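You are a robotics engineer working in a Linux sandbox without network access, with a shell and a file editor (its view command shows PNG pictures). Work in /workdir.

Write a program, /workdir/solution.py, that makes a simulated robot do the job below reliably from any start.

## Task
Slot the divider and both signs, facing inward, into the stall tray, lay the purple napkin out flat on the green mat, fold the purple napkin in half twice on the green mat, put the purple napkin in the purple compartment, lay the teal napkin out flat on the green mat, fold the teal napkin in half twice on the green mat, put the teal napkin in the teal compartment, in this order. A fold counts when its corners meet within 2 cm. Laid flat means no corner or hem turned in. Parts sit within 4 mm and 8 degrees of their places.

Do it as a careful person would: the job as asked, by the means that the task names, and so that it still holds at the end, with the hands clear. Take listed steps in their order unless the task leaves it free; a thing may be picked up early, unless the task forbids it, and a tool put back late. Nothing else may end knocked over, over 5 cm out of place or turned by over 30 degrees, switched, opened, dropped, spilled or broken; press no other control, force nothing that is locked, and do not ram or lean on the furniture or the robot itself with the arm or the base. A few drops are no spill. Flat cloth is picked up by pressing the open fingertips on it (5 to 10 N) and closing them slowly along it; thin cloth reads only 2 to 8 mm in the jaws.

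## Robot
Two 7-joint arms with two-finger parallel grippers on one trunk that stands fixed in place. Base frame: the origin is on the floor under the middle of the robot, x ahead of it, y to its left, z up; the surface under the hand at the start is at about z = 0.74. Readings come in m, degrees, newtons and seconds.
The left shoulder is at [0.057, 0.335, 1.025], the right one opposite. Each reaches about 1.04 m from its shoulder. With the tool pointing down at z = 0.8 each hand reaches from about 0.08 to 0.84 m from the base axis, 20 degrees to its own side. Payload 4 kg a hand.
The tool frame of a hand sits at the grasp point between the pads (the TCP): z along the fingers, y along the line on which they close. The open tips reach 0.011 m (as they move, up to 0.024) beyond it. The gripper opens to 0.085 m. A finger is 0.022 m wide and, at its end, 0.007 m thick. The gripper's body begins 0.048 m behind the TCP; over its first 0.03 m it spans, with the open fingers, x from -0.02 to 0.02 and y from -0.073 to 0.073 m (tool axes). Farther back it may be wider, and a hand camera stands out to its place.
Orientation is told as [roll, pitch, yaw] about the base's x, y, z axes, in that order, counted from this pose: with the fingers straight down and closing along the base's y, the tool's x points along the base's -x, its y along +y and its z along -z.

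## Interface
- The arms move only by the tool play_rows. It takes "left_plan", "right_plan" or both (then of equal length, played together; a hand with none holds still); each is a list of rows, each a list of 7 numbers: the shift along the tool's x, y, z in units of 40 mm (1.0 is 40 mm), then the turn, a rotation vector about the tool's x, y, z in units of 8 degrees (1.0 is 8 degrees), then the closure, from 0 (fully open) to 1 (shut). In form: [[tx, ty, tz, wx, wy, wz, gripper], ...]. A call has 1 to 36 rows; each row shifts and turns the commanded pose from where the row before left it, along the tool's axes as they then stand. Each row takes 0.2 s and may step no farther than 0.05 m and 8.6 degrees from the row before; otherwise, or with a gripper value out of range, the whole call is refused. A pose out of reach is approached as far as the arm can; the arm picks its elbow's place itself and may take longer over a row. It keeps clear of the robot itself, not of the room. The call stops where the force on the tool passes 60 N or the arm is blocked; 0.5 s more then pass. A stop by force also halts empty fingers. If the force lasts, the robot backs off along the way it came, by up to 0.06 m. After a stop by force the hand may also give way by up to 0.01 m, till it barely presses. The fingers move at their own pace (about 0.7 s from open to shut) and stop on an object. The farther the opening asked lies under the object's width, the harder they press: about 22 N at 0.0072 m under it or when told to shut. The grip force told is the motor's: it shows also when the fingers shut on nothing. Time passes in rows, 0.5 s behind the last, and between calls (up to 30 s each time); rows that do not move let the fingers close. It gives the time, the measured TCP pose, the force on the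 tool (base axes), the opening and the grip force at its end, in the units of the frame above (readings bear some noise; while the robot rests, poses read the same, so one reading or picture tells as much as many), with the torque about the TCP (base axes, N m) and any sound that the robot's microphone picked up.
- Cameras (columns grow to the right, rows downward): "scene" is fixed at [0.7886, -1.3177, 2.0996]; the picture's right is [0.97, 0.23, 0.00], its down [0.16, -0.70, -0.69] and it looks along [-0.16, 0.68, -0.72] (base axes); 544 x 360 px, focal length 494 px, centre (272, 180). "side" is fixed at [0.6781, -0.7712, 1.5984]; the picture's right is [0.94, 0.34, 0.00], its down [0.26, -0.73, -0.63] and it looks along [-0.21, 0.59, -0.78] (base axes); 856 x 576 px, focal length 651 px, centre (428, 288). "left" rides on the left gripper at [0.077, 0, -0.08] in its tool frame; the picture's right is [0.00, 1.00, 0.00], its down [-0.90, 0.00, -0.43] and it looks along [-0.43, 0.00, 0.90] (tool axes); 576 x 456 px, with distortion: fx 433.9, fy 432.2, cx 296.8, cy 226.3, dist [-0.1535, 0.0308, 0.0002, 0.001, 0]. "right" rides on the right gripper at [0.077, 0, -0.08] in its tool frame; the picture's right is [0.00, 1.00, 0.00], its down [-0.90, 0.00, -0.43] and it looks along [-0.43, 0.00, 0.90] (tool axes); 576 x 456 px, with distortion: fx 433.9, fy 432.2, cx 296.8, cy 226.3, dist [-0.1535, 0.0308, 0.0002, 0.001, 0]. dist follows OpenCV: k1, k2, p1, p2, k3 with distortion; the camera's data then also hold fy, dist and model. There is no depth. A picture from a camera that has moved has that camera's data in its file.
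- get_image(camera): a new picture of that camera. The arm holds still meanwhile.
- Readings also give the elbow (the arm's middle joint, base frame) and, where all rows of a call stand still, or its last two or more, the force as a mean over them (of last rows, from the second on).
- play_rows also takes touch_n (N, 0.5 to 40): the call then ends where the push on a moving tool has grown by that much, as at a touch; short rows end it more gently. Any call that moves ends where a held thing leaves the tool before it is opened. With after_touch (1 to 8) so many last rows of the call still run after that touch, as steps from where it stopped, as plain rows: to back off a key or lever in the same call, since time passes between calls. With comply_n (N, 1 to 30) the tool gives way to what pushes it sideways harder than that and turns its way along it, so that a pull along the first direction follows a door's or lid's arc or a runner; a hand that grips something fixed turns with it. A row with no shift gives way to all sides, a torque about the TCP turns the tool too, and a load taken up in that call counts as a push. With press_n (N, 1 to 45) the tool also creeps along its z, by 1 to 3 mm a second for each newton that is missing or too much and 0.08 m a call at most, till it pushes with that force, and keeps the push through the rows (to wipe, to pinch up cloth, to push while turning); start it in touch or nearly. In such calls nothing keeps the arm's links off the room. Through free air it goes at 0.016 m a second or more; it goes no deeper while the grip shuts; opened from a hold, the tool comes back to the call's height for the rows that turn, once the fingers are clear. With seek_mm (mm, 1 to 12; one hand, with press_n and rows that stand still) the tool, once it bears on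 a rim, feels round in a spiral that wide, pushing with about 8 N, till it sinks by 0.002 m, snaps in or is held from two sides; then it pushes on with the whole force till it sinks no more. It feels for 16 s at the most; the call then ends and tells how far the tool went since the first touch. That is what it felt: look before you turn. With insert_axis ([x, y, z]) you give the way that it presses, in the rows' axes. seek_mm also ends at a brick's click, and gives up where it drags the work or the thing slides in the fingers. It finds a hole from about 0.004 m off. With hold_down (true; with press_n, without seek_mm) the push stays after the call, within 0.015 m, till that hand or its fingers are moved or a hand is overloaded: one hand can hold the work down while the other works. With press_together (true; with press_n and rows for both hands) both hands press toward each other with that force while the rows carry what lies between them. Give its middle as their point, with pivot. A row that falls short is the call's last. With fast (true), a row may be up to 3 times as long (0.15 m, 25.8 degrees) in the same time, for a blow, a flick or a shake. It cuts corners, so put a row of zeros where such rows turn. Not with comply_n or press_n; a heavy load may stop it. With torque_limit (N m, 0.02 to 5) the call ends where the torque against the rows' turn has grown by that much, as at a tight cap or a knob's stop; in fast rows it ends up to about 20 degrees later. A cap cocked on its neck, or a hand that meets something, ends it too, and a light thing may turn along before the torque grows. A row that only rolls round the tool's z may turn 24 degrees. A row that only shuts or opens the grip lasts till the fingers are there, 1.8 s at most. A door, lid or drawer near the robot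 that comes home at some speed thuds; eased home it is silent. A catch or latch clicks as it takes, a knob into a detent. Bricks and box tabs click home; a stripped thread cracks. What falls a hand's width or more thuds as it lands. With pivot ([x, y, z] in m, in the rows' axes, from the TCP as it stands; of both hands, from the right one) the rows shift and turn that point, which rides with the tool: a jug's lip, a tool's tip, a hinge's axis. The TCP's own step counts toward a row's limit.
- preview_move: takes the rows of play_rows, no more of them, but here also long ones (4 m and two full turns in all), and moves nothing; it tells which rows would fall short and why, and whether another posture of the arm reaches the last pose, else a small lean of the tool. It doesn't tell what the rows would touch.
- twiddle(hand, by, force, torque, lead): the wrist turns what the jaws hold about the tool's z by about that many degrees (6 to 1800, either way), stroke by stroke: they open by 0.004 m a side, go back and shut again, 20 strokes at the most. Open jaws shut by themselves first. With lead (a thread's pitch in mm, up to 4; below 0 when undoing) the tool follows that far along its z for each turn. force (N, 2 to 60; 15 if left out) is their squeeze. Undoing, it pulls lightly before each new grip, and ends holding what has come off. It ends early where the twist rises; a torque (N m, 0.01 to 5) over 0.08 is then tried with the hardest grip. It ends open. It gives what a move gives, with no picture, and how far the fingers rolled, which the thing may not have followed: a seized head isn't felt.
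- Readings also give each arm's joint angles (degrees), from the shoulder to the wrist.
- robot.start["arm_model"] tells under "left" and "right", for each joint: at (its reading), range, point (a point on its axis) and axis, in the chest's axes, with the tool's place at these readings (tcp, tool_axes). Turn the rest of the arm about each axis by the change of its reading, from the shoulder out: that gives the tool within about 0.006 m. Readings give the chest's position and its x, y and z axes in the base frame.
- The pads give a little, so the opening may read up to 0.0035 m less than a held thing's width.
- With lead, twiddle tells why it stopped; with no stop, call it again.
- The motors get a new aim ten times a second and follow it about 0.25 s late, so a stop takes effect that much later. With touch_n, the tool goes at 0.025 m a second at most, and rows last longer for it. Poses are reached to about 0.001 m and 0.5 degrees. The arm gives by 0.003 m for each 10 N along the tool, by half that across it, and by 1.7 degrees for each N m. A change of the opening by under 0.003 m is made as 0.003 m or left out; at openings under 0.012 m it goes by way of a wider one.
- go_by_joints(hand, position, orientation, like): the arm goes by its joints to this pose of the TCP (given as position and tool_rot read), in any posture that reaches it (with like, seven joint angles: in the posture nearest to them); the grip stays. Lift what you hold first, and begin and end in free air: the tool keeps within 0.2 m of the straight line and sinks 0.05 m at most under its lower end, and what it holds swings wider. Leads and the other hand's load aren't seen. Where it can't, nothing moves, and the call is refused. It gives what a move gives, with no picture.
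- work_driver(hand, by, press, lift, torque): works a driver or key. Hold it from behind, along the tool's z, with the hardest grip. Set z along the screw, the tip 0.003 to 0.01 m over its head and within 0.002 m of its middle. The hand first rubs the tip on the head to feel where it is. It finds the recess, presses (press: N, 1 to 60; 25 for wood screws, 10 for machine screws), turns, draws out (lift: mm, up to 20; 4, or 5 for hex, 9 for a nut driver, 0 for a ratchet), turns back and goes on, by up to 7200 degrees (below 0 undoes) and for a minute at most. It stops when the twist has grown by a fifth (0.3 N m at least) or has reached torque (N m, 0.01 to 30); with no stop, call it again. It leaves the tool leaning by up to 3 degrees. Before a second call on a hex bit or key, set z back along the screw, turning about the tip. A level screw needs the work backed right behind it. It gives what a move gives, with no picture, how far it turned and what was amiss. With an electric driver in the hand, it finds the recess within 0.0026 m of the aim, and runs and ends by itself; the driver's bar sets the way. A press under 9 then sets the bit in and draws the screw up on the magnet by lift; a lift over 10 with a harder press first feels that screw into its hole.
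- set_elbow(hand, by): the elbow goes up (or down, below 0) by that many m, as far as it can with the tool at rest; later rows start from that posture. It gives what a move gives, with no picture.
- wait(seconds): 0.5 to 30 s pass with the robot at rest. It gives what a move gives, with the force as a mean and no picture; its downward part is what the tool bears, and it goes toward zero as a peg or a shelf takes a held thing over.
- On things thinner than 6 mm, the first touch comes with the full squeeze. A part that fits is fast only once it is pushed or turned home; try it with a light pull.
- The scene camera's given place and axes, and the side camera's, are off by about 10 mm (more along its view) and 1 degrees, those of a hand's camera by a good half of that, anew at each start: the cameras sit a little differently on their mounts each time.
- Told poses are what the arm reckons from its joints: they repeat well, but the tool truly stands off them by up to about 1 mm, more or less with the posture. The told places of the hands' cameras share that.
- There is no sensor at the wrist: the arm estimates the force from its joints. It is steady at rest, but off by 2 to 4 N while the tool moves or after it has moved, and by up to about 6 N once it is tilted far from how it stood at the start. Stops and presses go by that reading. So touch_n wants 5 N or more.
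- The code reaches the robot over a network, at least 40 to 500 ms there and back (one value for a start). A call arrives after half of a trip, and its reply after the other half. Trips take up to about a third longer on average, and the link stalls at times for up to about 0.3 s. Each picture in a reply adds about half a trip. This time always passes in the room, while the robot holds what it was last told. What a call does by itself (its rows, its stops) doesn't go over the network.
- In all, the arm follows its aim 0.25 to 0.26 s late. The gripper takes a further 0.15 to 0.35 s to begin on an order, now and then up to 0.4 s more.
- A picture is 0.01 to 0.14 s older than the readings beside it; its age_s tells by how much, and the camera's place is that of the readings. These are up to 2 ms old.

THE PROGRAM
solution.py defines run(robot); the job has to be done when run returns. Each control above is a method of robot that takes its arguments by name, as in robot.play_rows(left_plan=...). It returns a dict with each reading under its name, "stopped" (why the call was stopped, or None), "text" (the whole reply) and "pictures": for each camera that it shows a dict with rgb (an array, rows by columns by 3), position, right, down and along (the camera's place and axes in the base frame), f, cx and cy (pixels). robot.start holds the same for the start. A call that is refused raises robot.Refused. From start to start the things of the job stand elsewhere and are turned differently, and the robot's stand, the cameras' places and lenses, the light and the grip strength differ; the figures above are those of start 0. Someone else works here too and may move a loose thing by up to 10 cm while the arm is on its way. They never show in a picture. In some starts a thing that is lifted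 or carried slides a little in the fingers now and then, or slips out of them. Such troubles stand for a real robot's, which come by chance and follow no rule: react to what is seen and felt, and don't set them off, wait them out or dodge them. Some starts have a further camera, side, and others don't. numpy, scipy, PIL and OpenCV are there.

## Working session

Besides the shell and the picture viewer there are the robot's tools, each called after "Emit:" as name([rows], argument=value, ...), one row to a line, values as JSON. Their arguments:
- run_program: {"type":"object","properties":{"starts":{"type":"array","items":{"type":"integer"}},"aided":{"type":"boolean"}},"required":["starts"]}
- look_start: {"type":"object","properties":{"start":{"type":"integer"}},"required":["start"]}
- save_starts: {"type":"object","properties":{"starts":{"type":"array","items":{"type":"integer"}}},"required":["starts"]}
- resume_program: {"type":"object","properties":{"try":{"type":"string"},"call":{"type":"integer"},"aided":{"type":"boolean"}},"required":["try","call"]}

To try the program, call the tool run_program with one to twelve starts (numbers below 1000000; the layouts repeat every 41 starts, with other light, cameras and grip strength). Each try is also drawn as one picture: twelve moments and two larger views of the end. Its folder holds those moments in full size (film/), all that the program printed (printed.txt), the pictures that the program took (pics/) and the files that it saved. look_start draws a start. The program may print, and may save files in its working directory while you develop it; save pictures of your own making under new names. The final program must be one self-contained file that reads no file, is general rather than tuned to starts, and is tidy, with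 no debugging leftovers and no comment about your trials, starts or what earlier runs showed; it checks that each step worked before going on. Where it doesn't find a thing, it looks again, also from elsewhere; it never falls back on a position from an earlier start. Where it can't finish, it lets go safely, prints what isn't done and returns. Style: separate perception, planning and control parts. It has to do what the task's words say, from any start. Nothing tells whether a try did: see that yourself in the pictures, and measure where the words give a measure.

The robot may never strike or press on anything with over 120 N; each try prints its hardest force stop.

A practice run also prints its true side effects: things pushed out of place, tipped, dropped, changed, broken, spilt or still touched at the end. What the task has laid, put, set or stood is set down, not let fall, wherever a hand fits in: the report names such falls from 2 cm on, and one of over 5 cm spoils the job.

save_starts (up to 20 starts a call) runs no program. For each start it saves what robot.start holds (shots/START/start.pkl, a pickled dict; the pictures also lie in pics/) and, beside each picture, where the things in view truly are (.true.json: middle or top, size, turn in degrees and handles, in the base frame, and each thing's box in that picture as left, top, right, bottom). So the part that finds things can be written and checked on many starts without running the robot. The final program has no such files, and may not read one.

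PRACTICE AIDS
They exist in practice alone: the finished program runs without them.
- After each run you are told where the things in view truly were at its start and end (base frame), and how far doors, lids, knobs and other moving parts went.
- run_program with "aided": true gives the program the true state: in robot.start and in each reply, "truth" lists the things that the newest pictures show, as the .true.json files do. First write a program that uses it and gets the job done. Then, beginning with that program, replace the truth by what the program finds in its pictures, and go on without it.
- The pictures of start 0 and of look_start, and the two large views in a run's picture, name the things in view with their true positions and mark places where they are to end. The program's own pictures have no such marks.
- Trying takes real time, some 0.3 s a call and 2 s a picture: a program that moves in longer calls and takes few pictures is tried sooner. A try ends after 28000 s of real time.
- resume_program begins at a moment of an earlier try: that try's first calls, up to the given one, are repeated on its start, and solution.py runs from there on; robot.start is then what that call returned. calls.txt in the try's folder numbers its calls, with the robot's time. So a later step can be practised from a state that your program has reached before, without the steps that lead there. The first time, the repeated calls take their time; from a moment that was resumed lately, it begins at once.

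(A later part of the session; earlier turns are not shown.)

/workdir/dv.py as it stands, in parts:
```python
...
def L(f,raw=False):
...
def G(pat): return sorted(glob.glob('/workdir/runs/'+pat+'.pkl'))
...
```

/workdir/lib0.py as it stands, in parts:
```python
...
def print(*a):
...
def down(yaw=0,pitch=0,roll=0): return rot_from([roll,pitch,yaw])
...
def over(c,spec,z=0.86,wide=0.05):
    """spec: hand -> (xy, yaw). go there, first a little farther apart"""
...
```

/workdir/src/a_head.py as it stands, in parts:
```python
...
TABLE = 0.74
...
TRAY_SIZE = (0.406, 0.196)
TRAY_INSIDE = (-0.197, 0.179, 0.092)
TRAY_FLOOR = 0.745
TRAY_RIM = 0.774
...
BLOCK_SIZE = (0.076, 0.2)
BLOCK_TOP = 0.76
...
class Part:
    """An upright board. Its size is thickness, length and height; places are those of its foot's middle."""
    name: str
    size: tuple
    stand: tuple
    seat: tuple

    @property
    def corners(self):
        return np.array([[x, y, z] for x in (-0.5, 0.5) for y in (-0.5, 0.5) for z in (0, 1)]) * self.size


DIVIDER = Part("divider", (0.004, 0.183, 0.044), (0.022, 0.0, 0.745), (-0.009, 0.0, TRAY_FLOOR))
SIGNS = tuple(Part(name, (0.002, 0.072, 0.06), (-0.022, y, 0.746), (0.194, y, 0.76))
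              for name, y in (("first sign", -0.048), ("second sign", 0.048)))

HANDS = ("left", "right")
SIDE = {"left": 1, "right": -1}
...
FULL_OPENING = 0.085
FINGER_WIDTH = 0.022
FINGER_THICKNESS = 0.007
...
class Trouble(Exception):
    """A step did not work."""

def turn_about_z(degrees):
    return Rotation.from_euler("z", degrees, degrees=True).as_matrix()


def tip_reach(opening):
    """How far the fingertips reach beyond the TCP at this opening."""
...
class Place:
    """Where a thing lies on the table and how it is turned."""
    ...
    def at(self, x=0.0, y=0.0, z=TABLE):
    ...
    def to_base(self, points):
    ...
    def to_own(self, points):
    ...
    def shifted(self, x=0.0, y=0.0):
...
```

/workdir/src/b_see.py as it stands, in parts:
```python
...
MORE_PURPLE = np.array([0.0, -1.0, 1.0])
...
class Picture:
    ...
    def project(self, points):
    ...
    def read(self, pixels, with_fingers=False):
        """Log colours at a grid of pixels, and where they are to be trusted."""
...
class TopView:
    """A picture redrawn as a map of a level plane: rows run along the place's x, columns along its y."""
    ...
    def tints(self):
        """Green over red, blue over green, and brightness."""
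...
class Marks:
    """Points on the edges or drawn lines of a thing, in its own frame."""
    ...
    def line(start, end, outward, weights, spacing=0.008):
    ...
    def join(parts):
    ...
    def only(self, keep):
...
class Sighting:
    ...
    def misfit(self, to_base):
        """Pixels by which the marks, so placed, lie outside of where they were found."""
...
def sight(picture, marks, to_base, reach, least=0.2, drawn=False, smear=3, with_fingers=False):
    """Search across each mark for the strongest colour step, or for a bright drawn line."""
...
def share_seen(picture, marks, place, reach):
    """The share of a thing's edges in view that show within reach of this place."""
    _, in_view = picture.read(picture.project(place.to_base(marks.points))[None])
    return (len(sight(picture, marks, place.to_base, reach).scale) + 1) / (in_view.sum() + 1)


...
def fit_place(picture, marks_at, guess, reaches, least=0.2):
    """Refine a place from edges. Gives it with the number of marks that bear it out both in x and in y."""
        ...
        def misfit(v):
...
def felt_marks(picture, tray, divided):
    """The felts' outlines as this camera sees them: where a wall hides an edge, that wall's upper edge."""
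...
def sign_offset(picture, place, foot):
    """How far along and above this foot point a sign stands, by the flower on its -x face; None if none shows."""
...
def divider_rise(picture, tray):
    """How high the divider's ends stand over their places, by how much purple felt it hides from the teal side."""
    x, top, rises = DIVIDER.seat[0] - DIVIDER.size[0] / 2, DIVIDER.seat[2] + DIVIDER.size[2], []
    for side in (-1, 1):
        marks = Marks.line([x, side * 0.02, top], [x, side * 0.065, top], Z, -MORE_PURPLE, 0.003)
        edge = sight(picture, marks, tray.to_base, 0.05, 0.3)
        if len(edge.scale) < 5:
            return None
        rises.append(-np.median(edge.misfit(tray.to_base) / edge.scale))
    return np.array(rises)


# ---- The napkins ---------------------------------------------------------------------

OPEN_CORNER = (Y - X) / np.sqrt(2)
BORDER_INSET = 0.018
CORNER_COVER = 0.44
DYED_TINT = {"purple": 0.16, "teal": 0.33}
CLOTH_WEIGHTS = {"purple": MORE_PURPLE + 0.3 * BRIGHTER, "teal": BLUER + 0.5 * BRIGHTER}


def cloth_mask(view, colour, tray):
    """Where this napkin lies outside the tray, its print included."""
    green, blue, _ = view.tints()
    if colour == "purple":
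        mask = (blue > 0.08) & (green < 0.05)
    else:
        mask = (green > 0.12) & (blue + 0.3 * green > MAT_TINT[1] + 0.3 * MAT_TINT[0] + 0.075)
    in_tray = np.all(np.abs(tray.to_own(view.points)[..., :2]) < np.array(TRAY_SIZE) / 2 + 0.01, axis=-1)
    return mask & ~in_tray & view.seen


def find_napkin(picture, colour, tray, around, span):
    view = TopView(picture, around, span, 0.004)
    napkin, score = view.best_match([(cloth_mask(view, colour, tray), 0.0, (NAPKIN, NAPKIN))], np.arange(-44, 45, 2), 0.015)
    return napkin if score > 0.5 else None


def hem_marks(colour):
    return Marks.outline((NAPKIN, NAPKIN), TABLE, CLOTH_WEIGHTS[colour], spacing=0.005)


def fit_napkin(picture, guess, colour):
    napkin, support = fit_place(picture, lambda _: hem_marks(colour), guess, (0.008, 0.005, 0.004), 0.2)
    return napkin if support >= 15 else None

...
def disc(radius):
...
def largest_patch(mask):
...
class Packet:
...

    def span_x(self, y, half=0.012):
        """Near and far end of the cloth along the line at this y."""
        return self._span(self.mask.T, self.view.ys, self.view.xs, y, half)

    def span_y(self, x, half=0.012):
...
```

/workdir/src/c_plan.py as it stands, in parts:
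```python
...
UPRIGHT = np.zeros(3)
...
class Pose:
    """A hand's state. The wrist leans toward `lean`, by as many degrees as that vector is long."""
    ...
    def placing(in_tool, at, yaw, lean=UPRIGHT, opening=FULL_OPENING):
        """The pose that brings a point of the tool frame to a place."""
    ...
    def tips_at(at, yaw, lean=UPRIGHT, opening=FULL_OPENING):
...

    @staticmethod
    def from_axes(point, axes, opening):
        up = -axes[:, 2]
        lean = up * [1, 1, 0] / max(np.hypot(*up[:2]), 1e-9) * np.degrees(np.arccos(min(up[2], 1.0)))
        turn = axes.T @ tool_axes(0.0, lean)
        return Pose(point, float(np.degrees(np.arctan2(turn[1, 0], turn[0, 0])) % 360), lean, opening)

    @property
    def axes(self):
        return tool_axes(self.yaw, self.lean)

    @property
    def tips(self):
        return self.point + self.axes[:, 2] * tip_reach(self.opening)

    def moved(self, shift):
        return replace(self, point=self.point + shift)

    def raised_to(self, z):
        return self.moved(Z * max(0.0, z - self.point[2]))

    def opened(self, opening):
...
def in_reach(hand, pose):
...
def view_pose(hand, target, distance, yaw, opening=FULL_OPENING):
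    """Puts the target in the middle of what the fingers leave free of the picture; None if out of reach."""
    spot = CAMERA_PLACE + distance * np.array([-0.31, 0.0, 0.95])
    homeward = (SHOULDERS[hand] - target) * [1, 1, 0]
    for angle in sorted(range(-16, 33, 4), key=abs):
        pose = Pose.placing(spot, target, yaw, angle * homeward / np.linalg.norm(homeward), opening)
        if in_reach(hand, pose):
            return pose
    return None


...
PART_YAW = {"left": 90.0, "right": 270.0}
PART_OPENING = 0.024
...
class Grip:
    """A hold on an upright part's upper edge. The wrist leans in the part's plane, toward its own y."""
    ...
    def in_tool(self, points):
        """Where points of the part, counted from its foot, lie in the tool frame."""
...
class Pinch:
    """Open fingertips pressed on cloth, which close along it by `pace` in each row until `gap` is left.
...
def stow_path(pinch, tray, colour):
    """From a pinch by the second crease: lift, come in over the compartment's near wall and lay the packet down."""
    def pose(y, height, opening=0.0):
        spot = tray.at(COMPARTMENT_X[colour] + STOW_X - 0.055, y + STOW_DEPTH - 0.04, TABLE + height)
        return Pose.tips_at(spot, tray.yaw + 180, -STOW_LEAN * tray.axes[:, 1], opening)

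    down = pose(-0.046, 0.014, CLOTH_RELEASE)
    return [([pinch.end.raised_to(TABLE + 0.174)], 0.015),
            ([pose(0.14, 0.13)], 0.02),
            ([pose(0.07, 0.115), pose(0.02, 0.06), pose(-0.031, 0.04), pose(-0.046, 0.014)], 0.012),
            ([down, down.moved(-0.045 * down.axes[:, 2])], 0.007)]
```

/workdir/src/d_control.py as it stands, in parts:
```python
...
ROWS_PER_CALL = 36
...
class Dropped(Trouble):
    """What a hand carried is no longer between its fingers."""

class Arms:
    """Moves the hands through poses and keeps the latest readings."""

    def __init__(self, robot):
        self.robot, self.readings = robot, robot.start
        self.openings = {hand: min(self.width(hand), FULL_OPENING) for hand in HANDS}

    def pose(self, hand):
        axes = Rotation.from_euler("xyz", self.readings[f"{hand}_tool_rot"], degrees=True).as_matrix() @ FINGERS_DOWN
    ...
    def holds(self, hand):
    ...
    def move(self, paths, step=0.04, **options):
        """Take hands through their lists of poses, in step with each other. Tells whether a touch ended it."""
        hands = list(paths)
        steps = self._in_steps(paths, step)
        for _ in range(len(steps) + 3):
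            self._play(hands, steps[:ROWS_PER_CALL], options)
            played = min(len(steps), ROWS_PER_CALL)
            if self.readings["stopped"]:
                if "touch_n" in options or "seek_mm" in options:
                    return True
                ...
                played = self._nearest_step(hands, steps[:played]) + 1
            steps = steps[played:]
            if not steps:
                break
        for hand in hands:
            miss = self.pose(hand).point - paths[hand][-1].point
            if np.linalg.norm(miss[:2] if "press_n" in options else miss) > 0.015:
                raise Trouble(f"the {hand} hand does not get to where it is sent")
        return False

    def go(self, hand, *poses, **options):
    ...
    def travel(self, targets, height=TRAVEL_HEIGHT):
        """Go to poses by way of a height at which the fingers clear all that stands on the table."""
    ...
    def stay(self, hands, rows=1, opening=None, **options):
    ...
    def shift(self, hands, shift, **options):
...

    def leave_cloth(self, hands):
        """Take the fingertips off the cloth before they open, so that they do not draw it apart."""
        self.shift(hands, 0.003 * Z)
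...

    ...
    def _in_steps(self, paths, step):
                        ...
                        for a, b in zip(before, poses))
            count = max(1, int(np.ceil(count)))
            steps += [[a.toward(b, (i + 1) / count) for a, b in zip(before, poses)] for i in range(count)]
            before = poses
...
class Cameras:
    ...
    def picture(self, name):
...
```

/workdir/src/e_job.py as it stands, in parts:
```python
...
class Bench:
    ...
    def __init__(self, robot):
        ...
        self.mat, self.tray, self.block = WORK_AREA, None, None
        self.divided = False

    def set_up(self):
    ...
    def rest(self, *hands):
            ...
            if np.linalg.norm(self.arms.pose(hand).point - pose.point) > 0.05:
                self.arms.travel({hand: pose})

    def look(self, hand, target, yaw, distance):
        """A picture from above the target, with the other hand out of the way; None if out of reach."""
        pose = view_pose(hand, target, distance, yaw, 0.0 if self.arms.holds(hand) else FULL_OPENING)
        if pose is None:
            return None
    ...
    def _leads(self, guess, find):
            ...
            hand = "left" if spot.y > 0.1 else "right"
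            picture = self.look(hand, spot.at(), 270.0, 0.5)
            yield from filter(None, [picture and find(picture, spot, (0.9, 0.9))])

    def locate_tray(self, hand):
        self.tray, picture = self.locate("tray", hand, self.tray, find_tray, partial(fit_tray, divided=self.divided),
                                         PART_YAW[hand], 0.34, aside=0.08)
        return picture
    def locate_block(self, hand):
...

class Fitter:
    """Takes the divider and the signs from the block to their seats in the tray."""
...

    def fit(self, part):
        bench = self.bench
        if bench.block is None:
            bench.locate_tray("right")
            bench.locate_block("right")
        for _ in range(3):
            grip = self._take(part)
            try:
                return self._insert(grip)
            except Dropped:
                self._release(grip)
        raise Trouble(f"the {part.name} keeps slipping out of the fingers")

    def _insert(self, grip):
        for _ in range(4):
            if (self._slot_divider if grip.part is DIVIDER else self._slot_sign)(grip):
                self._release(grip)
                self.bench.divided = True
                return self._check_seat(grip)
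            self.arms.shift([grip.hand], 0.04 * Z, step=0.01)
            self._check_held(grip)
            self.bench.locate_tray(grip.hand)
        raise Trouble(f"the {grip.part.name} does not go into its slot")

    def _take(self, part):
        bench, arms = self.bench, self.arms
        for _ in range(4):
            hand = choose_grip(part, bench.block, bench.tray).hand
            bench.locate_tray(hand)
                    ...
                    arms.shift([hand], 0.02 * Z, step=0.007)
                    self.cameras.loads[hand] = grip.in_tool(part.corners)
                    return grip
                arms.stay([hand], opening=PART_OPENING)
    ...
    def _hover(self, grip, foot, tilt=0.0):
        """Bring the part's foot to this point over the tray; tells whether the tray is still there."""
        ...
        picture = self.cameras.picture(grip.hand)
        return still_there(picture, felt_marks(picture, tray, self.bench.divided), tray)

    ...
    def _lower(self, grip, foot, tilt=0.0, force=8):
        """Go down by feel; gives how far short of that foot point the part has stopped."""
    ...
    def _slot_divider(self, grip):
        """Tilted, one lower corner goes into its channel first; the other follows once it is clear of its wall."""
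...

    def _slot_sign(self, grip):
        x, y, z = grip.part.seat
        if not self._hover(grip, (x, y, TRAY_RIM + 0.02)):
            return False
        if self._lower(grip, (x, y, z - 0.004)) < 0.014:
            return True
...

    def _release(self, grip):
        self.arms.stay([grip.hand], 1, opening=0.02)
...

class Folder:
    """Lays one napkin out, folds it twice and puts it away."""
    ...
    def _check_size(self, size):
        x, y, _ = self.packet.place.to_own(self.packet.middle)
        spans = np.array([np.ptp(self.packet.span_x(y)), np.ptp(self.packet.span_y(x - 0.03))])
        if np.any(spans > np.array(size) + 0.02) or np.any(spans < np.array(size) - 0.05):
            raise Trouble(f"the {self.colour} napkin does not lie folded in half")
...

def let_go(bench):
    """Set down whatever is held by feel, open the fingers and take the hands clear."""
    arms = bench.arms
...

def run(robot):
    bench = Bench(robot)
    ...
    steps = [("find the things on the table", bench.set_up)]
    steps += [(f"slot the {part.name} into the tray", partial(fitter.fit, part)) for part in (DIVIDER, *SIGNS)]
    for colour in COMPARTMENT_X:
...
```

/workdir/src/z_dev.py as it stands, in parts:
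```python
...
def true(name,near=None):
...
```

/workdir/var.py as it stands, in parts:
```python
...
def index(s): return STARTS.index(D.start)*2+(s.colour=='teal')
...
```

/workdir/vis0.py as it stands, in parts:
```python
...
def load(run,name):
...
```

```bash
cd /workdir; ls runs/035_start44 runs/035_start44/pics | head -80; cat runs/035_start44/calls.txt | cut -c1-160 | sed -n 20,80p; cat dv.py; python - <<'E'
import json,glob
f=sorted(glob.glob('shots/3/pics/*.true.json'))[0]
for t in json.load(open(f)) if isinstance(json.load(open(f)),list) else json.load(open(f)).values(): print(str(t)[:420])
E
```

```text
runs/035_start44:
calls.txt
film
film.png
pics
printed.txt
solution.py

runs/035_start44/pics:
000_left.json
000_left.png
000_right.json
000_right.png
000_scene.json
000_scene.png
000_side.json
000_side.png
001_scene.json
001_scene.png
007_left.json
007_left.png
010_left.json
010_left.png
012_left.json
012_left.png
015_left.json
015_left.png
017_left.json
017_left.png
021_right.json
021_right.png
024_right.json
024_right.png
026_right.json
026_right.png
029_right.json
029_right.png
031_right.json
031_right.png
032_scene.json
032_scene.png
035_right.json
035_right.png
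036_scene.json
036_scene.png
038_right.json
038_right.png
041_right.json
041_right.png
043_right.json
043_right.png
046_right.json
046_right.png
063_right.json
063_right.png
065_right.json
065_right.png
066_scene.json
066_scene.png
067_side.json
067_side.png
069_right.json
069_right.png
072_right.json
072_right.png
074_right.json
074_right.png
077_right.json
077_right.png
079_right.json
079_right.png
083_left.json
083_left.png
087_right.json
087_right.png
091_left.json
091_left.png
095_right.json
095_right.png
098_left.json
20 52.3 s get_image
21 55.9 s play_rows
22 56.2 s get_image
23 58.1 s play_rows
24 58.4 s get_image
25 59.1 s get_image
26 65.2 s play_rows
27 65.6 s get_image
28 66.2 s get_image
29 69.4 s play_rows
30 69.7 s get_image
31 72.8 s play_rows
32 73.1 s get_image
33 76.4 s play_rows
34 76.7 s get_image
35 78.8 s play_rows
36 79.1 s get_image
37 80.3 s play_rows
38 82.3 s play_rows
39 83.3 s play_rows
40 84.8 s play_rows
41 86.0 s play_rows
42 87.4 s play_rows
43 89.5 s play_rows
44 91.5 s play_rows
45 92.5 s play_rows
46 93.9 s play_rows
47 94.9 s play_rows
48 96.5 s play_rows
49 98.6 s play_rows
50 98.9 s get_image
51 102.1 s play_rows
52 102.5 s get_image
53 103.0 s get_image
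54 103.8 s get_image
55 106.5 s play_rows
56 106.8 s get_image
57 109.3 s play_rows
58 109.6 s get_image
59 112.3 s play_rows
60 112.5 s get_image
61 115.8 s play_rows
62 116.1 s get_image
63 119.0 s play_rows
64 119.3 s get_image
65 123.3 s play_rows
66 126.6 s play_rows
67 126.9 s get_image
68 130.3 s play_rows
69 134.0 s play_rows
70 134.3 s get_image
71 138.3 s play_rows
72 140.5 s play_rows
73 140.8 s get_image
74 143.3 s play_rows
75 146.9 s play_rows
76 147.4 s get_image
77 151.3 s play_rows
78 154.2 s play_rows
79 154.5 s get_image
80 157.7 s play_rows
import sys,time,os,pickle,glob
exec(open('/workdir/src/a_head.py').read()+open('/workdir/src/b_see.py').read()+open('/workdir/src/c_plan.py').read())
from mont import mont
np.set_printoptions(suppress=True,linewidth=200,precision=1)
def L(f,raw=False):
    d,t,o,mo,cast,tag=pickle.load(open(f.replace('.png','.pkl'),'rb'))
    p=Picture(d,np.zeros(6) if mo is None or raw else mo,np.zeros(3) if cast is None else cast); p.truth=t or []; p.o=o; p.tag=tag; p.f=f
    if 'fy' in d: p.hide_fingers()
    return p
def G(pat): return sorted(glob.glob('/workdir/runs/'+pat+'.pkl'))
def TT(p,name): return [t for t in p.truth if t['name']==name]
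def TP(p,name):
    t=TT(p,name)
    if not t: return None
    t=t[0]
    if 'napkin' in name:
        k=np.array(t['own_corners'])[:,:2]; d=k[3]-k[0]+k[2]-k[1]; return Place(*k.mean(0),np.degrees(np.arctan2(d[1],d[0])))
    return Place(*t.get('centre',t.get('top'))[:2],(t['yaw']+180)%180-90)
def perr(p,t): return None if p is None else np.array([(p.x-t.x)*1000,(p.y-t.y)*1000,p.yaw-t.yaw])
def draw(p,sets=(),z=1,gain=1):
    im=cv2.resize(np.clip(p.rgb[...,::-1]*gain,0,255).astype(np.uint8),None,fx=z,fy=z,interpolation=cv2.INTER_CUBIC)
    for pts,c in sets:
        for u in pts: cv2.circle(im,tuple(int(round(v)) for v in (u+0.5)*z-0.5),1,c,-1)
    return im
_cal={}
def LC(f):
    """with a fresh calibration"""
    p=L(f); r=os.path.dirname(f); h=os.path.basename(f)[4:6]
    if h in('le','ri'):
        if (r,h) not in _cal:
            ps=[L(g,1) for g in sorted(glob.glob(r+f'/*{h}_calib*.pkl'))[:4]]; _cal[r,h]=calibrate(ps[:3],ps[3],TP(ps[1],'green mat'),0.0853)[0]
        p.set_mount(_cal[r,h])
    return p
def TB(p):
    if TT(p,'sign block'): return TP(p,'sign block')
    sg=[t for t in TT(p,'stall sign') if abs(t['foot_top_z'][0]-0.746)<0.002 and t['tilt']<5]
    t=max(sg,key=lambda t:t['centre'][1]); return Place(*t['centre'][:2],t['yaw']+90).shifted(0.022,-0.048)
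0.0
[{'name': 'plywood divider', 'centre': [0.665, -0.106, 0.767], 'size': [0.183, 0.004, 0.044], 'yaw': -82.0, 'tilt': 0, 'foot_top_z': [0.745, 0.789], 'box': [-12, 288, 51, 317]}, {'name': 'stall sign', 'centre': [0.614, -0.065, 0.776], 'size': [0.072, 0.002, 0.06], 'yaw': -82.0, 'tilt': 0, 'foot_top_z': [0.746, 0.806], 'box': [-13, 255, 27, 284]}, {'name': 'stall sign', 'centre': [0.628, -0.16, 0.776], 'size': [0.072,
```

```bash
cd /workdir; python - <<'E'
import json,glob
f=sorted(glob.glob('shots/3/pics/*scene*.true.json'))[0]
j=json.load(open(f))
for k,v in j.items():
    if isinstance(v,list):
        for t in v: print(str(t)[:500])
    else: print(k,v)
E
python mont.py v/a.png 3 0.9 runs/035_start44/pics/{041,043,046,063,065,069}_right.png
```

```text
time_s 0.0
{'name': 'plywood divider', 'centre': [0.665, -0.106, 0.767], 'size': [0.183, 0.004, 0.044], 'yaw': -82.0, 'tilt': 0, 'foot_top_z': [0.745, 0.789], 'box': [339, 220, 381, 300]}
{'name': 'stall sign', 'centre': [0.614, -0.065, 0.776], 'size': [0.072, 0.002, 0.06], 'yaw': -82.0, 'tilt': 0, 'foot_top_z': [0.746, 0.806], 'box': [341, 212, 359, 249]}
{'name': 'stall sign', 'centre': [0.628, -0.16, 0.776], 'size': [0.072, 0.002, 0.06], 'yaw': -82.0, 'tilt': 0, 'foot_top_z': [0.746, 0.806], 'box': [318, 246, 338, 286]}
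{'name': 'purple napkin', 'centre': [0.37, 0.29, 0.74], 'corners': [[0.23, 0.43, 0.74], [0.23, 0.15, 0.74], [0.51, 0.15, 0.74], [0.51, 0.43, 0.74]], 'top_z': 0.74, 'own_corners': [[0.23, 0.43, 0.74], [0.23, 0.15, 0.74], [0.51, 0.15, 0.74], [0.51, 0.43, 0.74]], 'lies_open': 1.0, 'box': [279, 73, 413, 164]}
{'name': 'green mat', 'top': [0.4, -0.035, 0.74], 'size': [0.44, 0.36], 'yaw': -90.0}
{'name': 'purple compartment', 'top': [0.331, -0.37, 0.745], 'size': [0.182, 0.183], 'yaw': -90.0}
{'name': 'teal napkin', 'centre': [0.67, 0.29, 0.74], 'corners': [[0.53, 0.43, 0.74], [0.53, 0.15, 0.74], [0.81, 0.15, 0.74], [0.81, 0.43, 0.74]], 'top_z': 0.74, 'own_corners': [[0.53, 0.43, 0.74], [0.53, 0.15, 0.74], [0.81, 0.15, 0.74], [0.81, 0.43, 0.74]], 'lies_open': 1.0, 'box': [367, 111, 528, 225]}
{'name': 'teal compartment', 'top': [0.522, -0.37, 0.745], 'size': [0.182, 0.183], 'yaw': -90.0}
{'name': 'stall tray', 'centre': [0.435, -0.37, 0.757], 'size': [0.196, 0.406, 0.034], 'yaw': -90.0, 'tilt': 0, 'foot_top_z': [0.74, 0.774], 'box': [53, 202, 296, 360]}
{'name': 'sign block', 'centre': [0.643, -0.109, 0.75], 'size': [0.2, 0.076, 0.02], 'yaw': -82.0, 'tilt': 0, 'foot_top_z': [0.74, 0.76], 'box': [306, 216, 387, 313]}
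```

View /workdir/v/a.png

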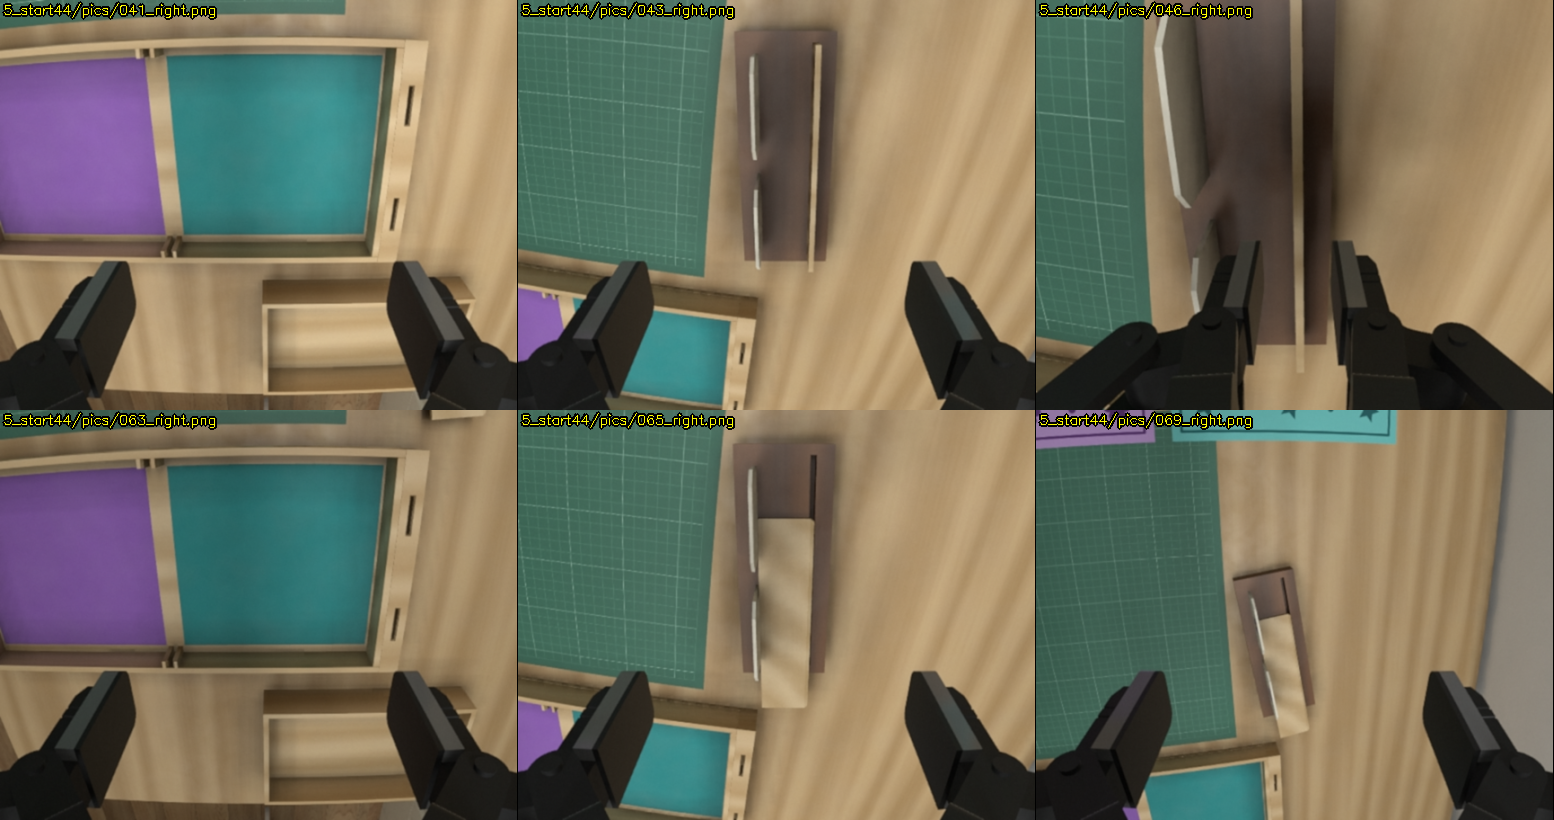

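```bash
cd /workdir; python - <<'E'
import re
def sub(f,a,b,n=1):
    s=open(f).read(); assert s.count(a)>=1,(f,a[:50]); open(f,'w').write(s.replace(a,b,n))
A,B,C,D,E_='src/a_head.py','src/b_see.py','src/c_plan.py','src/d_control.py','src/e_job.py'
# ---- head
sub(A,'''    """An upright board. Its size is thickness, length and height; places are those of its foot's middle."""
    name: str
    size: tuple
    stand: tuple
    seat: tuple

    @property
    def corners(self):
        return np.array([[x, y, z] for x in (-0.5, 0.5) for y in (-0.5, 0.5) for z in (0, 1)]) * self.size


DIVIDER = Part("divider", (0.004, 0.183, 0.044), (0.022, 0.0, 0.745), (-0.009, 0.0, TRAY_FLOOR))
SIGNS = tuple(Part(name, (0.002, 0.072, 0.06), (-0.022, y, 0.746), (0.194, y, 0.76))
              for name, y in (("first sign", -0.048), ("second sign", 0.048)))
''','''    """An upright board, with its thickness along x, its length along y and its height along z.

    `flank` is half of its outline, as (y, z) from the foot up; places are those of its foot's middle.
    """
    name: str
    size: tuple
    flank: tuple
    stand: tuple
    seat: tuple

    @property
    def corners(self):
        return np.array([[x, y, z] for x in (-0.5, 0.5) for y in (-0.5, 0.5) for z in (0, 1)]) * self.size

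    @property
    def middle(self):
        return np.array([0.0, 0.0, self.size[2] / 2])

    @property
    def outline(self):
        """The corners of its face, counted from its middle."""
        flank = np.array([(0.0, y, z) for y, z in self.flank])
        return np.r_[flank, flank[::-1] * [1, -1, 1]] - self.middle

    def face_points(self, spacing):
        """Points spread evenly over its face, counted from its middle."""
        ys, zs = ((np.arange(count) + 0.5) * side / count - side / 2
                  for side in self.size[1:] for count in [round(side / spacing)])
        outline = self.outline[:, 1:].astype(np.float32)
        return np.array([(0.0, y, z) for y in ys for z in zs if cv2.pointPolygonTest(outline, (y, z), False) > 0])


DIVIDER = Part("divider", (0.004, 0.183, 0.044), ((0.0915, 0.0), (0.0915, 0.044)),
               (0.022, 0.0, 0.745), (-0.009, 0.0, TRAY_FLOOR))
SIGN_FLANK = ((0.014, 0.0), (0.014, 0.014), (0.036, 0.014), (0.036, 0.05), (0.026, 0.06))
SIGNS = tuple(Part(name, (0.002, 0.072, 0.06), SIGN_FLANK, (-0.022, y, 0.746), (0.194, y, 0.76))
              for name, y in (("first sign", -0.048), ("second sign", 0.048)))
PARTS = (DIVIDER, *SIGNS)
''')
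sub(A,'''def turn_about_z(degrees):''','''def unit(vector):
    return vector / np.linalg.norm(vector)


def turn_about_z(degrees):''')
# ---- see
sub(B,'''    _, in_view = picture.read(picture.project(place.to_base(marks.points))[None])
    return (len(sight(picture, marks, place.to_base, reach).scale) + 1) / (in_view.sum() + 1)
''','''    around = marks.points + marks.outward * np.array([-1, 1])[:, None, None] * (reach + 0.004)
    in_view = picture.read(picture.project(place.to_base(around)))[1].all(axis=0)
    return (len(sight(picture, marks.only(in_view), place.to_base, reach).scale) + 1) / (in_view.sum() + 1)
''')
sub(B,'''        edge = sight(picture, marks, tray.to_base, 0.05, 0.3)
        if len(edge.scale) < 5:
            return None
        rises.append(-np.median(edge.misfit(tray.to_base) / edge.scale))
    return np.array(rises)
''','''        edge = sight(picture, marks, tray.to_base, 0.05, 0.3)
        if len(edge.scale) < 5:
            return None
        rises.append(-np.median(edge.misfit(tray.to_base) / edge.scale))
    beside = TopView(picture, tray.shifted(x + 0.025), (0.01, 0.1), 0.002, TRAY_FLOOR)
    return np.array(rises) if np.median(beside.tints()[0]) > DYED_TINT["teal"] else None


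def is_seated(picture, part, tray):
    offset = divider_rise(picture, tray) if part is DIVIDER else sign_offset(picture, tray, part.seat)
    return offset is not None and np.abs(offset).max() < 0.006


# ---- A part that has fallen ----------------------------------------------------------

REDDER = np.array([1.0, 0.0, 0.0])
LAID_FLAT = np.array([-Z, Y, X])


@dataclass(frozen=True)
class Board:
    """A part's middle and axes, however it has come to lie."""
    middle: np.ndarray
    axes: np.ndarray


def find_fallen(before, after, part, around):
    return None


def flat_marks(part):
    """The outline of a part that lies on the mat with its upper edge toward +x."""
    corners, lines = part.outline @ LAID_FLAT + (TABLE + part.size[0] / 2) * Z, []
    for start, end in zip(corners, np.roll(corners, -1, axis=0)):
        along = unit(end - start)
        lines.append(Marks.line(start + 0.003 * along, end - 0.003 * along, np.cross(Z, along), REDDER, 0.002))
    return Marks.join(lines)


def part_on_mat(picture, part, around):
    """The place of a part that lies flat on the mat, and whether a print shows on it; None if it is not there."""
    view = TopView(picture, around, (0.27, 0.27), 0.001)
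    red = view.log @ REDDER
    mask = largest_patch(cv2.morphologyEx((view.seen & (red > np.median(red) + 0.45)).astype(np.uint8),
                                          cv2.MORPH_OPEN, disc(2)))
    if not mask.any():
        return None
    face = part.face_points(0.002) @ LAID_FLAT
    centroid, offset = view.points[mask].mean(axis=0), face.mean(axis=0)

    def colours(place):
        return picture.read(picture.project(place.to_base(face + TABLE * Z))[None])[0][0]

    places = (Place(*centroid[:2], yaw).shifted(*-offset[:2]) for yaw in range(90, 450, 3))
    rough = max(places, key=lambda place: np.mean(colours(place) @ REDDER))
    place, support = fit_place(picture, lambda _: flat_marks(part), rough, (0.005, 0.003, 0.002), 0.3)
    return (place, np.mean(colours(place) @ MORE_PURPLE > 0.15) > 0.02) if support >= 20 else None
''')
sub(B,'''    def span_x(self, y, half=0.012):''','''    @property
    def extent(self):
        return np.ptp(np.percentile(self.place.to_own(self.view.points[self.mask])[:, :2], (2, 98), axis=0), axis=0) / 0.96

    def span_x(self, y, half=0.012):''')
# ---- plan
sub(C,'''# ---- The napkins ------''','''# ---- A part that has fallen ----------------------------------------------------------

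HAND_OVER_HEIGHT = 0.92
HAND_OVER_LEAN = 45.0


@dataclass(frozen=True)
class Catch:
    """A hold on a fallen part: the open hand as deep as it is to go, and the width that it is to close on."""
    hand: str
    pose: Pose
    width: float


def known_bodies(tray, block, seated, standing):
    """What stands on the table, each as a place, the least and the greatest (x, y) in its frame, and a height."""
    (near, far, side), outer = TRAY_INSIDE, np.array(TRAY_SIZE) / 2
    bodies = [(tray, -outer, outer, TRAY_FLOOR), (block, -np.array(BLOCK_SIZE) / 2, np.array(BLOCK_SIZE) / 2, BLOCK_TOP),
              (tray, -outer, (near, outer[1]), TRAY_RIM), (tray, (far, -outer[1]), outer, TRAY_RIM),
              (tray, -outer, (outer[0], -side), TRAY_RIM), (tray, (-outer[0], side), outer, TRAY_RIM)]
    for place, part, foot in [(tray, p, p.seat) for p in seated] + [(block, p, p.stand) for p in standing]:
        low, high = part.corners[[0, -1]] + foot
        bodies.append((place, low[:2], high[:2], high[2]))
    return bodies


def free_depth(pose, width, bodies, margin):
    """How far beyond this pose the hand can go along its fingers and still close to that width."""
    tip, half = tip_reach(pose.opening), pose.opening / 2
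    rims = [(0.011, y, tip) for y in np.linspace(width / 2 + margin + 0.001, half + FINGER_THICKNESS, 4)]
    rims += [(0.011, half + 0.012, tip - 0.02), (0.018, half + 0.028, tip - 0.04), (0.02, half + 0.032, -0.048), (0.02, 0.0, -0.048)]
    points = np.array([(x * i, y * j, z) for x, y, z in rims for i in (-1, -0.5, 0, 0.5, 1) for j in (-1, 1)])
    depths = np.arange(-0.04, 0.0125, 0.001)
    points = (points + depths[:, None, None] * Z) @ pose.axes.T + pose.point
    blocked = points[..., 2] < TABLE
    for place, low, high, top in bodies:
        own = place.to_own(points)
        blocked |= np.all((own[..., :2] > np.array(low) - margin) & (own[..., :2] < np.array(high) + margin), axis=-1) & (own[..., 2] < top)
    return depths[np.argmax(np.r_[blocked.any(axis=1)[1:], True])]


def holds_on(part, board):
    """Ways to take a part by two edges or by its faces: (spot, across, way in, span, drawback in metres of depth)."""
    (normal, along, up), (thickness, length, height) = board.axes.T, part.size
    normal = normal * np.sign(normal[2])
    reach = part.flank[0][0] - FINGER_WIDTH / 2
    edges = [(board.middle + y * along, up, height, 0.03 * abs(y)) for y in np.linspace(-reach, reach, 2 * int(reach / 0.016) + 1)]
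    if length < FULL_OPENING:
        edges.append((board.middle + 0.002 * up, along, length, 0.001))
    for spot, across, span, drawback in edges:
        for share in (0.0, 0.5, 1.0):
            way = -unit(Z + share * (normal - Z))
            askew = abs(across @ way)
            if askew < 0.5 and way @ normal < -0.6 and way[2] < -0.75:
                yield (spot + way * askew * span / 2, across, way, span * np.sqrt(1 - askew ** 2),
                       drawback + 0.006 * askew + 0.002 * np.hypot(*way[:2]))
    if normal[2] < 0.72:
        way = -unit(Z - normal[2] * normal)
        outline = part.outline @ board.axes.T + board.middle
        for spot in (outline + np.roll(outline, 1, axis=0)) / 2:
            if (spot - board.middle) @ way < -0.015:
                yield spot + 0.008 * way, normal, way, thickness, 0.004 * normal[2] + 0.02 * np.hypot(*(spot - board.middle)[:2])


def plan_catches(part, board, bodies):
    """The holds on a fallen part that leave the fingers room, the best first."""
    rated = []
    for spot, across, way, span, drawback in holds_on(part, board):
        closing = unit(across - (across @ way) * way)
        for room in (0.012, 0.007):
            opening = min(span + 2 * room, FULL_OPENING)
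            pose = Pose.from_axes(spot - tip_reach(opening) * way, np.c_[np.cross(closing, way), closing, way], opening)
            pose = replace(pose, yaw=(pose.yaw - 100) % 180 + 100)
            hand = next((hand for hand in ("right", "left") if in_reach(hand, pose.moved(-0.06 * way))), None)
            depths = np.array([free_depth(pose, span, bodies, margin) for margin in (0.001, 0.004)])
            if hand and depths[0] > -0.008:
                rated.append((np.minimum(depths, 0.005).mean() - drawback + 0.15 * room,
                              Catch(hand, pose.moved(min(depths[0] + 0.003, 0.01) * way), span)))
    return [catch for _, catch in sorted(rated, key=lambda pair: -pair[0])]


def sorting_place(mat):
    """Where a fallen part is laid to be looked at, within reach of both hands."""
    return mat.shifted(0.0, -0.08)


def edge_hold(part, place):
    """The left hand's hold on a flat part, which leaves the middle of its upper edge free.

    Gives the pose, the width between the fingers, and the hand's yaw when that edge points to the right.
    """
    if part is DIVIDER:
        place = replace(place, yaw=(place.yaw - 150) % 180 + 150)
        spot, turn, width = place.at(0.0, -0.05), -90.0, part.size[2]
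    else:
        spot, turn, width = place.at(0.002), 0.0, part.size[1]
    yaw = (place.yaw + turn + 30) % 360 - 30
    return Pose.tips_at(spot, yaw, opening=min(width + 0.014, FULL_OPENING)), width, 270.0 + turn


def hand_over(grip, in_left, left_yaw, face_up, place):
    """The poses of both hands at which the right one has this grip on a part whose middle the left holds `in_left`."""
    middle = place.at(z=HAND_OVER_HEIGHT)
    right_yaw = 180.0 if face_up or grip.part is DIVIDER else 360.0
    return (Pose.placing(in_left, middle, left_yaw, HAND_OVER_LEAN * Y, 0.0),
            Pose.placing(grip.in_tool(grip.part.middle), middle, right_yaw, (HAND_OVER_LEAN - 90) * Y, PART_OPENING))


# ---- The napkins ------''')
sub(C,'''    def raised_to(self, z):''','''    def backed(self, distance):
        return self.moved(-distance * self.axes[:, 2])

    def raised_to(self, z):''')
sub(C,"in_reach(hand, pose.moved(-0.06 * way))","in_reach(hand, pose.backed(0.06))")
sub(C,"down.moved(-0.045 * down.axes[:, 2])","down.backed(0.045)")
sub(C,"angle * homeward / np.linalg.norm(homeward)","angle * unit(homeward)")
# ---- control
sub(D,'''        for _ in range(len(steps) + 3):
            self._play''','''        for _ in range(len(steps) // ROWS_PER_CALL + 4):
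            self._play''')
sub(D,'''            steps = steps[played:]
            if not steps:
                break
''','''            if played == len(steps):
                break
            steps = self._in_steps(dict(zip(hands, zip(*steps[played:]))), step)
''')
sub(D,"count = max(1, int(np.ceil(count)))","count = max(1, int(np.ceil(count - 0.01)))")
sub(D,'''                raise Trouble(f"the {hand} hand does not get to where it is sent")''','''                raise FellShort(f"the {hand} hand does not get to where it is sent")''')
sub(D,'''class Arms:''','''class FellShort(Trouble):
    """A hand has stopped short of its aim without running into anything."""


class Arms:''')
sub(D,'''    def leave_cloth(self, hands):''','''    def set_down(self, hand):
        """Lower what the hand holds until it touches, let go of it and back away."""
        self.shift([hand], (TABLE - self.pose(hand).tips[2]) * Z, step=0.005, touch_n=6)
        self.let_go(hand, 0.04)

    def let_go(self, hand, room):
        """Open the fingers by this much and draw them back."""
        self.stay([hand], 1, opening=min(self.width(hand) + room, FULL_OPENING))
        self.stay([hand], 1)
        self.go(hand, self.pose(hand).backed(0.06), step=0.02)

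    def leave_cloth(self, hands):''')
# ---- job
s=open(E_).read()
i,j=s.index('class Fitter:'),s.index('class Folder:')
old=s[i:j]
new=old.replace(old[old.index('    def fit(self, part):'):old.index('    def _take(self, part):')],'''    def fit(self, part):
        bench = self.bench
        if bench.block is None:
            bench.locate_tray("right")
            bench.locate_block("right")
        salvage = Salvage(bench, part)
        for attempt in range(6):
            try:
                fallen = attempt and salvage.find()
                self._insert(salvage.fetch(fallen) if fallen else self._take(part))
            except Dropped as mishap:
                print(f"Trying again: {mishap}.")
            bench.free_hands()
            if self._seated(part):
                return
        raise Trouble(f"the {part.name} does not come to sit in its slot")

    def _insert(self, grip):
        self.cameras.loads[grip.hand] = grip.in_tool(grip.part.corners)
        for attempt in range(4):
            if self._slot_divider(grip) if grip.part is DIVIDER else self._slot_sign(grip, gauge=attempt > 0):
                return self.arms.let_go(grip.hand, 0.017)
            self.arms.shift([grip.hand], 0.04 * Z, step=0.01)
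            self._check_held(grip)
            self.bench.locate_tray(grip.hand)
        raise Trouble(f"the {grip.part.name} does not go into its slot")

''')
new=new.replace('''                    self.cameras.loads[hand] = grip.in_tool(part.corners)
''','')
new=new.replace("felt_marks(picture, tray, self.bench.divided)","felt_marks(picture, tray, DIVIDER in self.bench.seated)")
new=new.replace('''    def _slot_sign(self, grip):
        x, y, z = grip.part.seat
        if not self._hover(grip, (x, y, TRAY_RIM + 0.02)):
            return False
''','''    def _slot_sign(self, grip, gauge):
        """With `gauge`, the rail beside the slot is touched first, to learn how far the sign has slid in the fingers."""
        x, y, z = grip.part.seat
        beside = x - 0.008 * gauge
        if not self._hover(grip, (beside, y, TRAY_RIM + 0.02)):
            return False
        if gauge:
            grip = replace(grip, slid=max(0.0, self._lower(grip, (beside, y, TRAY_RIM - 0.006)) - 0.004))
            self.arms.go(grip.hand, *(grip.pose(self.bench.tray, (at, y, TRAY_RIM + 0.005)) for at in (beside, x, x)))
''')
new=new[:new.index('    def _release(self, grip):')]+'''    def _seated(self, part):
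        bench = self.bench
        bench.seated.append(part)
        if any(is_seated(bench.locate_tray("right"), part, bench.tray) for _ in range(2)):
            return True
        bench.seated.remove(part)
        return False


class Salvage:
    """Gets a part back into the right hand after a fall. Made before the part is taken, it keeps how the table looked."""

    def __init__(self, bench, part):
        self.bench, self.arms, self.part = bench, bench.arms, part
        self.area = Place((bench.tray.x + bench.block.x) / 2, (bench.tray.y + bench.block.y) / 2)
        self.before = self._survey()
        self.failed = 0

    def _survey(self):
        return [self.bench.look("right", self.area.at(), yaw, 0.48) for yaw in (90.0, 180.0, 270.0)]

    def find(self):
        return find_fallen(self.before, self._survey(), self.part, self.area)

    def fetch(self, board):
        """Lay the part on the mat, where it can be made out exactly; from there the left hand passes it to the right."""
        place = sorting_place(self.bench.mat)
        if np.linalg.norm(board.middle - place.at()) > 0.04:
            self._lay_flat(self._catch(board), board, place)
        self.bench.locate_tray("right")
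        return self._pass_over(place)

    def _catch(self, board):
        bench = self.bench
        standing = PARTS[PARTS.index(self.part) + 1:]
        catches = plan_catches(self.part, board, known_bodies(bench.tray, bench.block, bench.seated, standing))
        if not catches:
            raise Trouble(f"there is no room for the fingers at the fallen {self.part.name}")
        catch = catches[3 * self.failed % len(catches)]
        bench.rest(*(hand for hand in HANDS if hand != catch.hand))
        if not self._close_on(catch.hand, catch.pose, catch.width):
            self.failed += 1
            raise Dropped(f"the fingers have missed the fallen {self.part.name}")
        return catch

    def _close_on(self, hand, pose, width):
        """Go to the pose by feel and shut the fingers, along what they touch; tells whether they hold that width."""
        arms = self.arms
        arms.travel({hand: pose.backed(0.08)})
        arms.go(hand, pose.backed(0.035))
        touched = arms.go(hand, pose, step=0.004, touch_n=6)
        closing = Pinch(pose, 5, 0.004, max(width - 0.012, 0.0)).closing(arms.pose(hand))
        arms.go(hand, *closing, closing[-1].opened(0.0), **({"press_n": 5} if touched else {}))
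        if arms.holds(hand) and abs(arms.width(hand) - width) < 0.004 + 0.1 * width:
            return True
        arms.let_go(hand, 0.014)
        return False

    def _lay_flat(self, catch, board, place):
        """Held by its faces, the part is set down aslant, so that it tips over."""
        hand, arms = catch.hand, self.arms
        yaw = 270.0 if catch.width > DIVIDER.size[2] * 1.5 and hand == "right" else 180.0
        lean = 35 * SIDE[hand] * Y if catch.width <= self.part.size[0] else UPRIGHT
        middle = (board.middle - catch.pose.point) @ catch.pose.axes
        arms.go(hand, arms.pose(hand).backed(0.03), step=0.007)
        arms.travel({hand: Pose.placing(middle, place.at(z=TABLE + 0.06), yaw, lean, 0.0)}, height=0.9)
        self._check_held(hand)
        arms.set_down(hand)

    def _pass_over(self, place):
        bench, arms, part = self.bench, self.arms, self.part
        seen = part_on_mat(bench.look("left", place.at(), 180.0, 0.3), part, place)
        if seen is None:
            raise Dropped(f"the {part.name} is not seen flat on the mat")
        lying, face_up = seen
        pose, width, yaw = edge_hold(part, lying)
        if not self._close_on("left", pose.moved(-0.004 * Z), width):
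            raise Dropped(f"the fingers have missed the edges of the {part.name}")
        held = arms.pose("left")
        middle = (lying.at(z=TABLE + part.size[0] / 2) - held.point) @ held.axes
        middle[2] = tip_reach(width) - part.size[0] / 2
        grip = Grip(part, "right", 0.0)
        left, right = hand_over(grip, middle, yaw, face_up, place)
        arms.shift(["left"], 0.02 * Z, step=0.007)
        arms.travel({"left": left})
        self._check_held("left")
        arms.travel({"right": right.backed(0.06)})
        self._check_held("left")
        arms.go("right", right, right, step=0.01)
        arms.stay(["right"], opening=0.0)
        arms.stay(["right"], 2)
        self._check_held("right")
        arms.let_go("left", 0.03)
        bench.rest("left")
        return grip

    def _check_held(self, hand):
        if not self.arms.holds(hand):
            raise Dropped(f"the {self.part.name} has slipped out of the fingers")


'''
s=s[:i]+new+s[j:]
s=s.replace("        self.divided = False\n","        self.seated = []\n")
s=s.replace('''partial(fit_tray, divided=self.divided),
                                         PART_YAW[hand], 0.34, aside=0.08)''','''fit, PART_YAW[hand], 0.34, aside=0.08)''')
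s=s.replace('''    def locate_tray(self, hand):
''','''    def locate_tray(self, hand):
        fit = partial(fit_tray, divided=DIVIDER in self.seated)
''')
s=s.replace('''        self.arms.travel({hand: pose})
        return self.cameras.picture(hand)
''','''        try:
            self.arms.travel({hand: pose})
        except FellShort:
            return None
        return self.cameras.picture(hand)
''')
s=s.replace("picture = self.look(hand, spot.at(), 270.0, 0.5)","picture = self.look(hand, spot.at(), 180.0, 0.5)")
s=s.replace('''    def look(self, hand, target, yaw, distance):''','''    def free_hands(self):
        """Set down whatever is held, and take shut fingers up and away before they open."""
        self.cameras.loads.clear()
        for hand in HANDS:
            if self.arms.holds(hand):
                self.arms.set_down(hand)
            elif self.arms.openings[hand] == 0.0:
                self.arms.go(hand, self.arms.pose(hand).backed(0.04))

    def look(self, hand, target, yaw, distance):''')
s=s.replace('''        x, y, _ = self.packet.place.to_own(self.packet.middle)
        spans = np.array([np.ptp(self.packet.span_x(y)), np.ptp(self.packet.span_y(x - 0.03))])
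        if np.any(spans > np.array(size) + 0.02) or np.any(spans < np.array(size) - 0.05):''','''        excess = self.packet.extent - size
        if excess.max() > 0.03 or excess.min() < -0.05:''')
i,j=s.index('def let_go(bench):'),s.index('def run(robot):')
s=s[:i]+s[j:]
s=s.replace("        let_go(bench)\n","        bench.free_hands()\n        bench.rest(*HANDS)\n").replace("for part in (DIVIDER, *SIGNS)]","for part in PARTS]")
open(E_,'w').write(s)
E
./build.sh; grep -h "divider\|sign" runs/024_start3/printed.txt runs/022_start15/printed.txt 2>/dev/null | head; python - <<'E'
from dv import *
for f in G('024_start3/*')[-12:]:
    p=L(f)
    for t in p.truth:
        if 'sign' in t['name'] and t['tilt']>5: print(t); break
    else: continue
    break
for m in[(0.4,-0.085),(0.45,0.215),(0.45,-0.085),(0.4,0.215)]:
    for yaw in(90,180,270):
        v=view_pose('right',np.array([m[0]+.1375,m[1]-.21,.74]),0.48,yaw); print(m,yaw,v and (v.point*1000,v.lean))
E
```

```text
Stopped: the first sign has slipped out of the fingers. Not done: slot the first sign into the tray; slot the second sign into the tray; lay the purple napkin out on the mat; fold the purple napkin in half; fold the purple napkin in half again; put the purple napkin in its compartment; lay the teal napkin out on the mat; fold the teal napkin in half; fold the teal napkin in half again; put the teal napkin in its compartment.
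(0.4, -0.085) 90 (array([ 537.5, -366.8, 1116. ]), array([-0., -0.,  0.]))
(0.4, -0.085) 180 (array([ 609.3, -295. , 1116. ]), array([-0., -0.,  0.]))
(0.4, -0.085) 270 (array([ 537.5, -223.2, 1116. ]), array([-0., -0.,  0.]))
(0.45, 0.215) 90 (array([ 587.5,  -66.8, 1116. ]), array([-0., -0.,  0.]))
(0.45, 0.215) 180 (array([ 614.8,  -23.7, 1120.7]), array([-6.7, -4.3,  0. ]))
(0.45, 0.215) 270 (array([ 543.2,   48.2, 1117.8]), array([-6.7, -4.3,  0. ]))
(0.45, -0.085) 90 (array([ 587.5, -366.8, 1116. ]), array([-0., -0.,  0.]))
(0.45, -0.085) 180 (array([ 633. , -297. , 1120.1]), array([-4. , -0.3,  0. ]))
(0.45, -0.085) 270 (array([ 587.5, -223.2, 1116. ]), array([-0., -0.,  0.]))
(0.4, 0.215) 90 (array([ 537.5,  -66.8, 1116. ]), array([-0., -0.,  0.]))
(0.4, 0.215) 180 (array([ 566.2,  -25.7, 1120.5]), array([-6.5, -4.6,  0. ]))
(0.4, 0.215) 270 (array([ 516.1,   61.5, 1118. ]), array([-3.3, -2.3,  0. ]))
```

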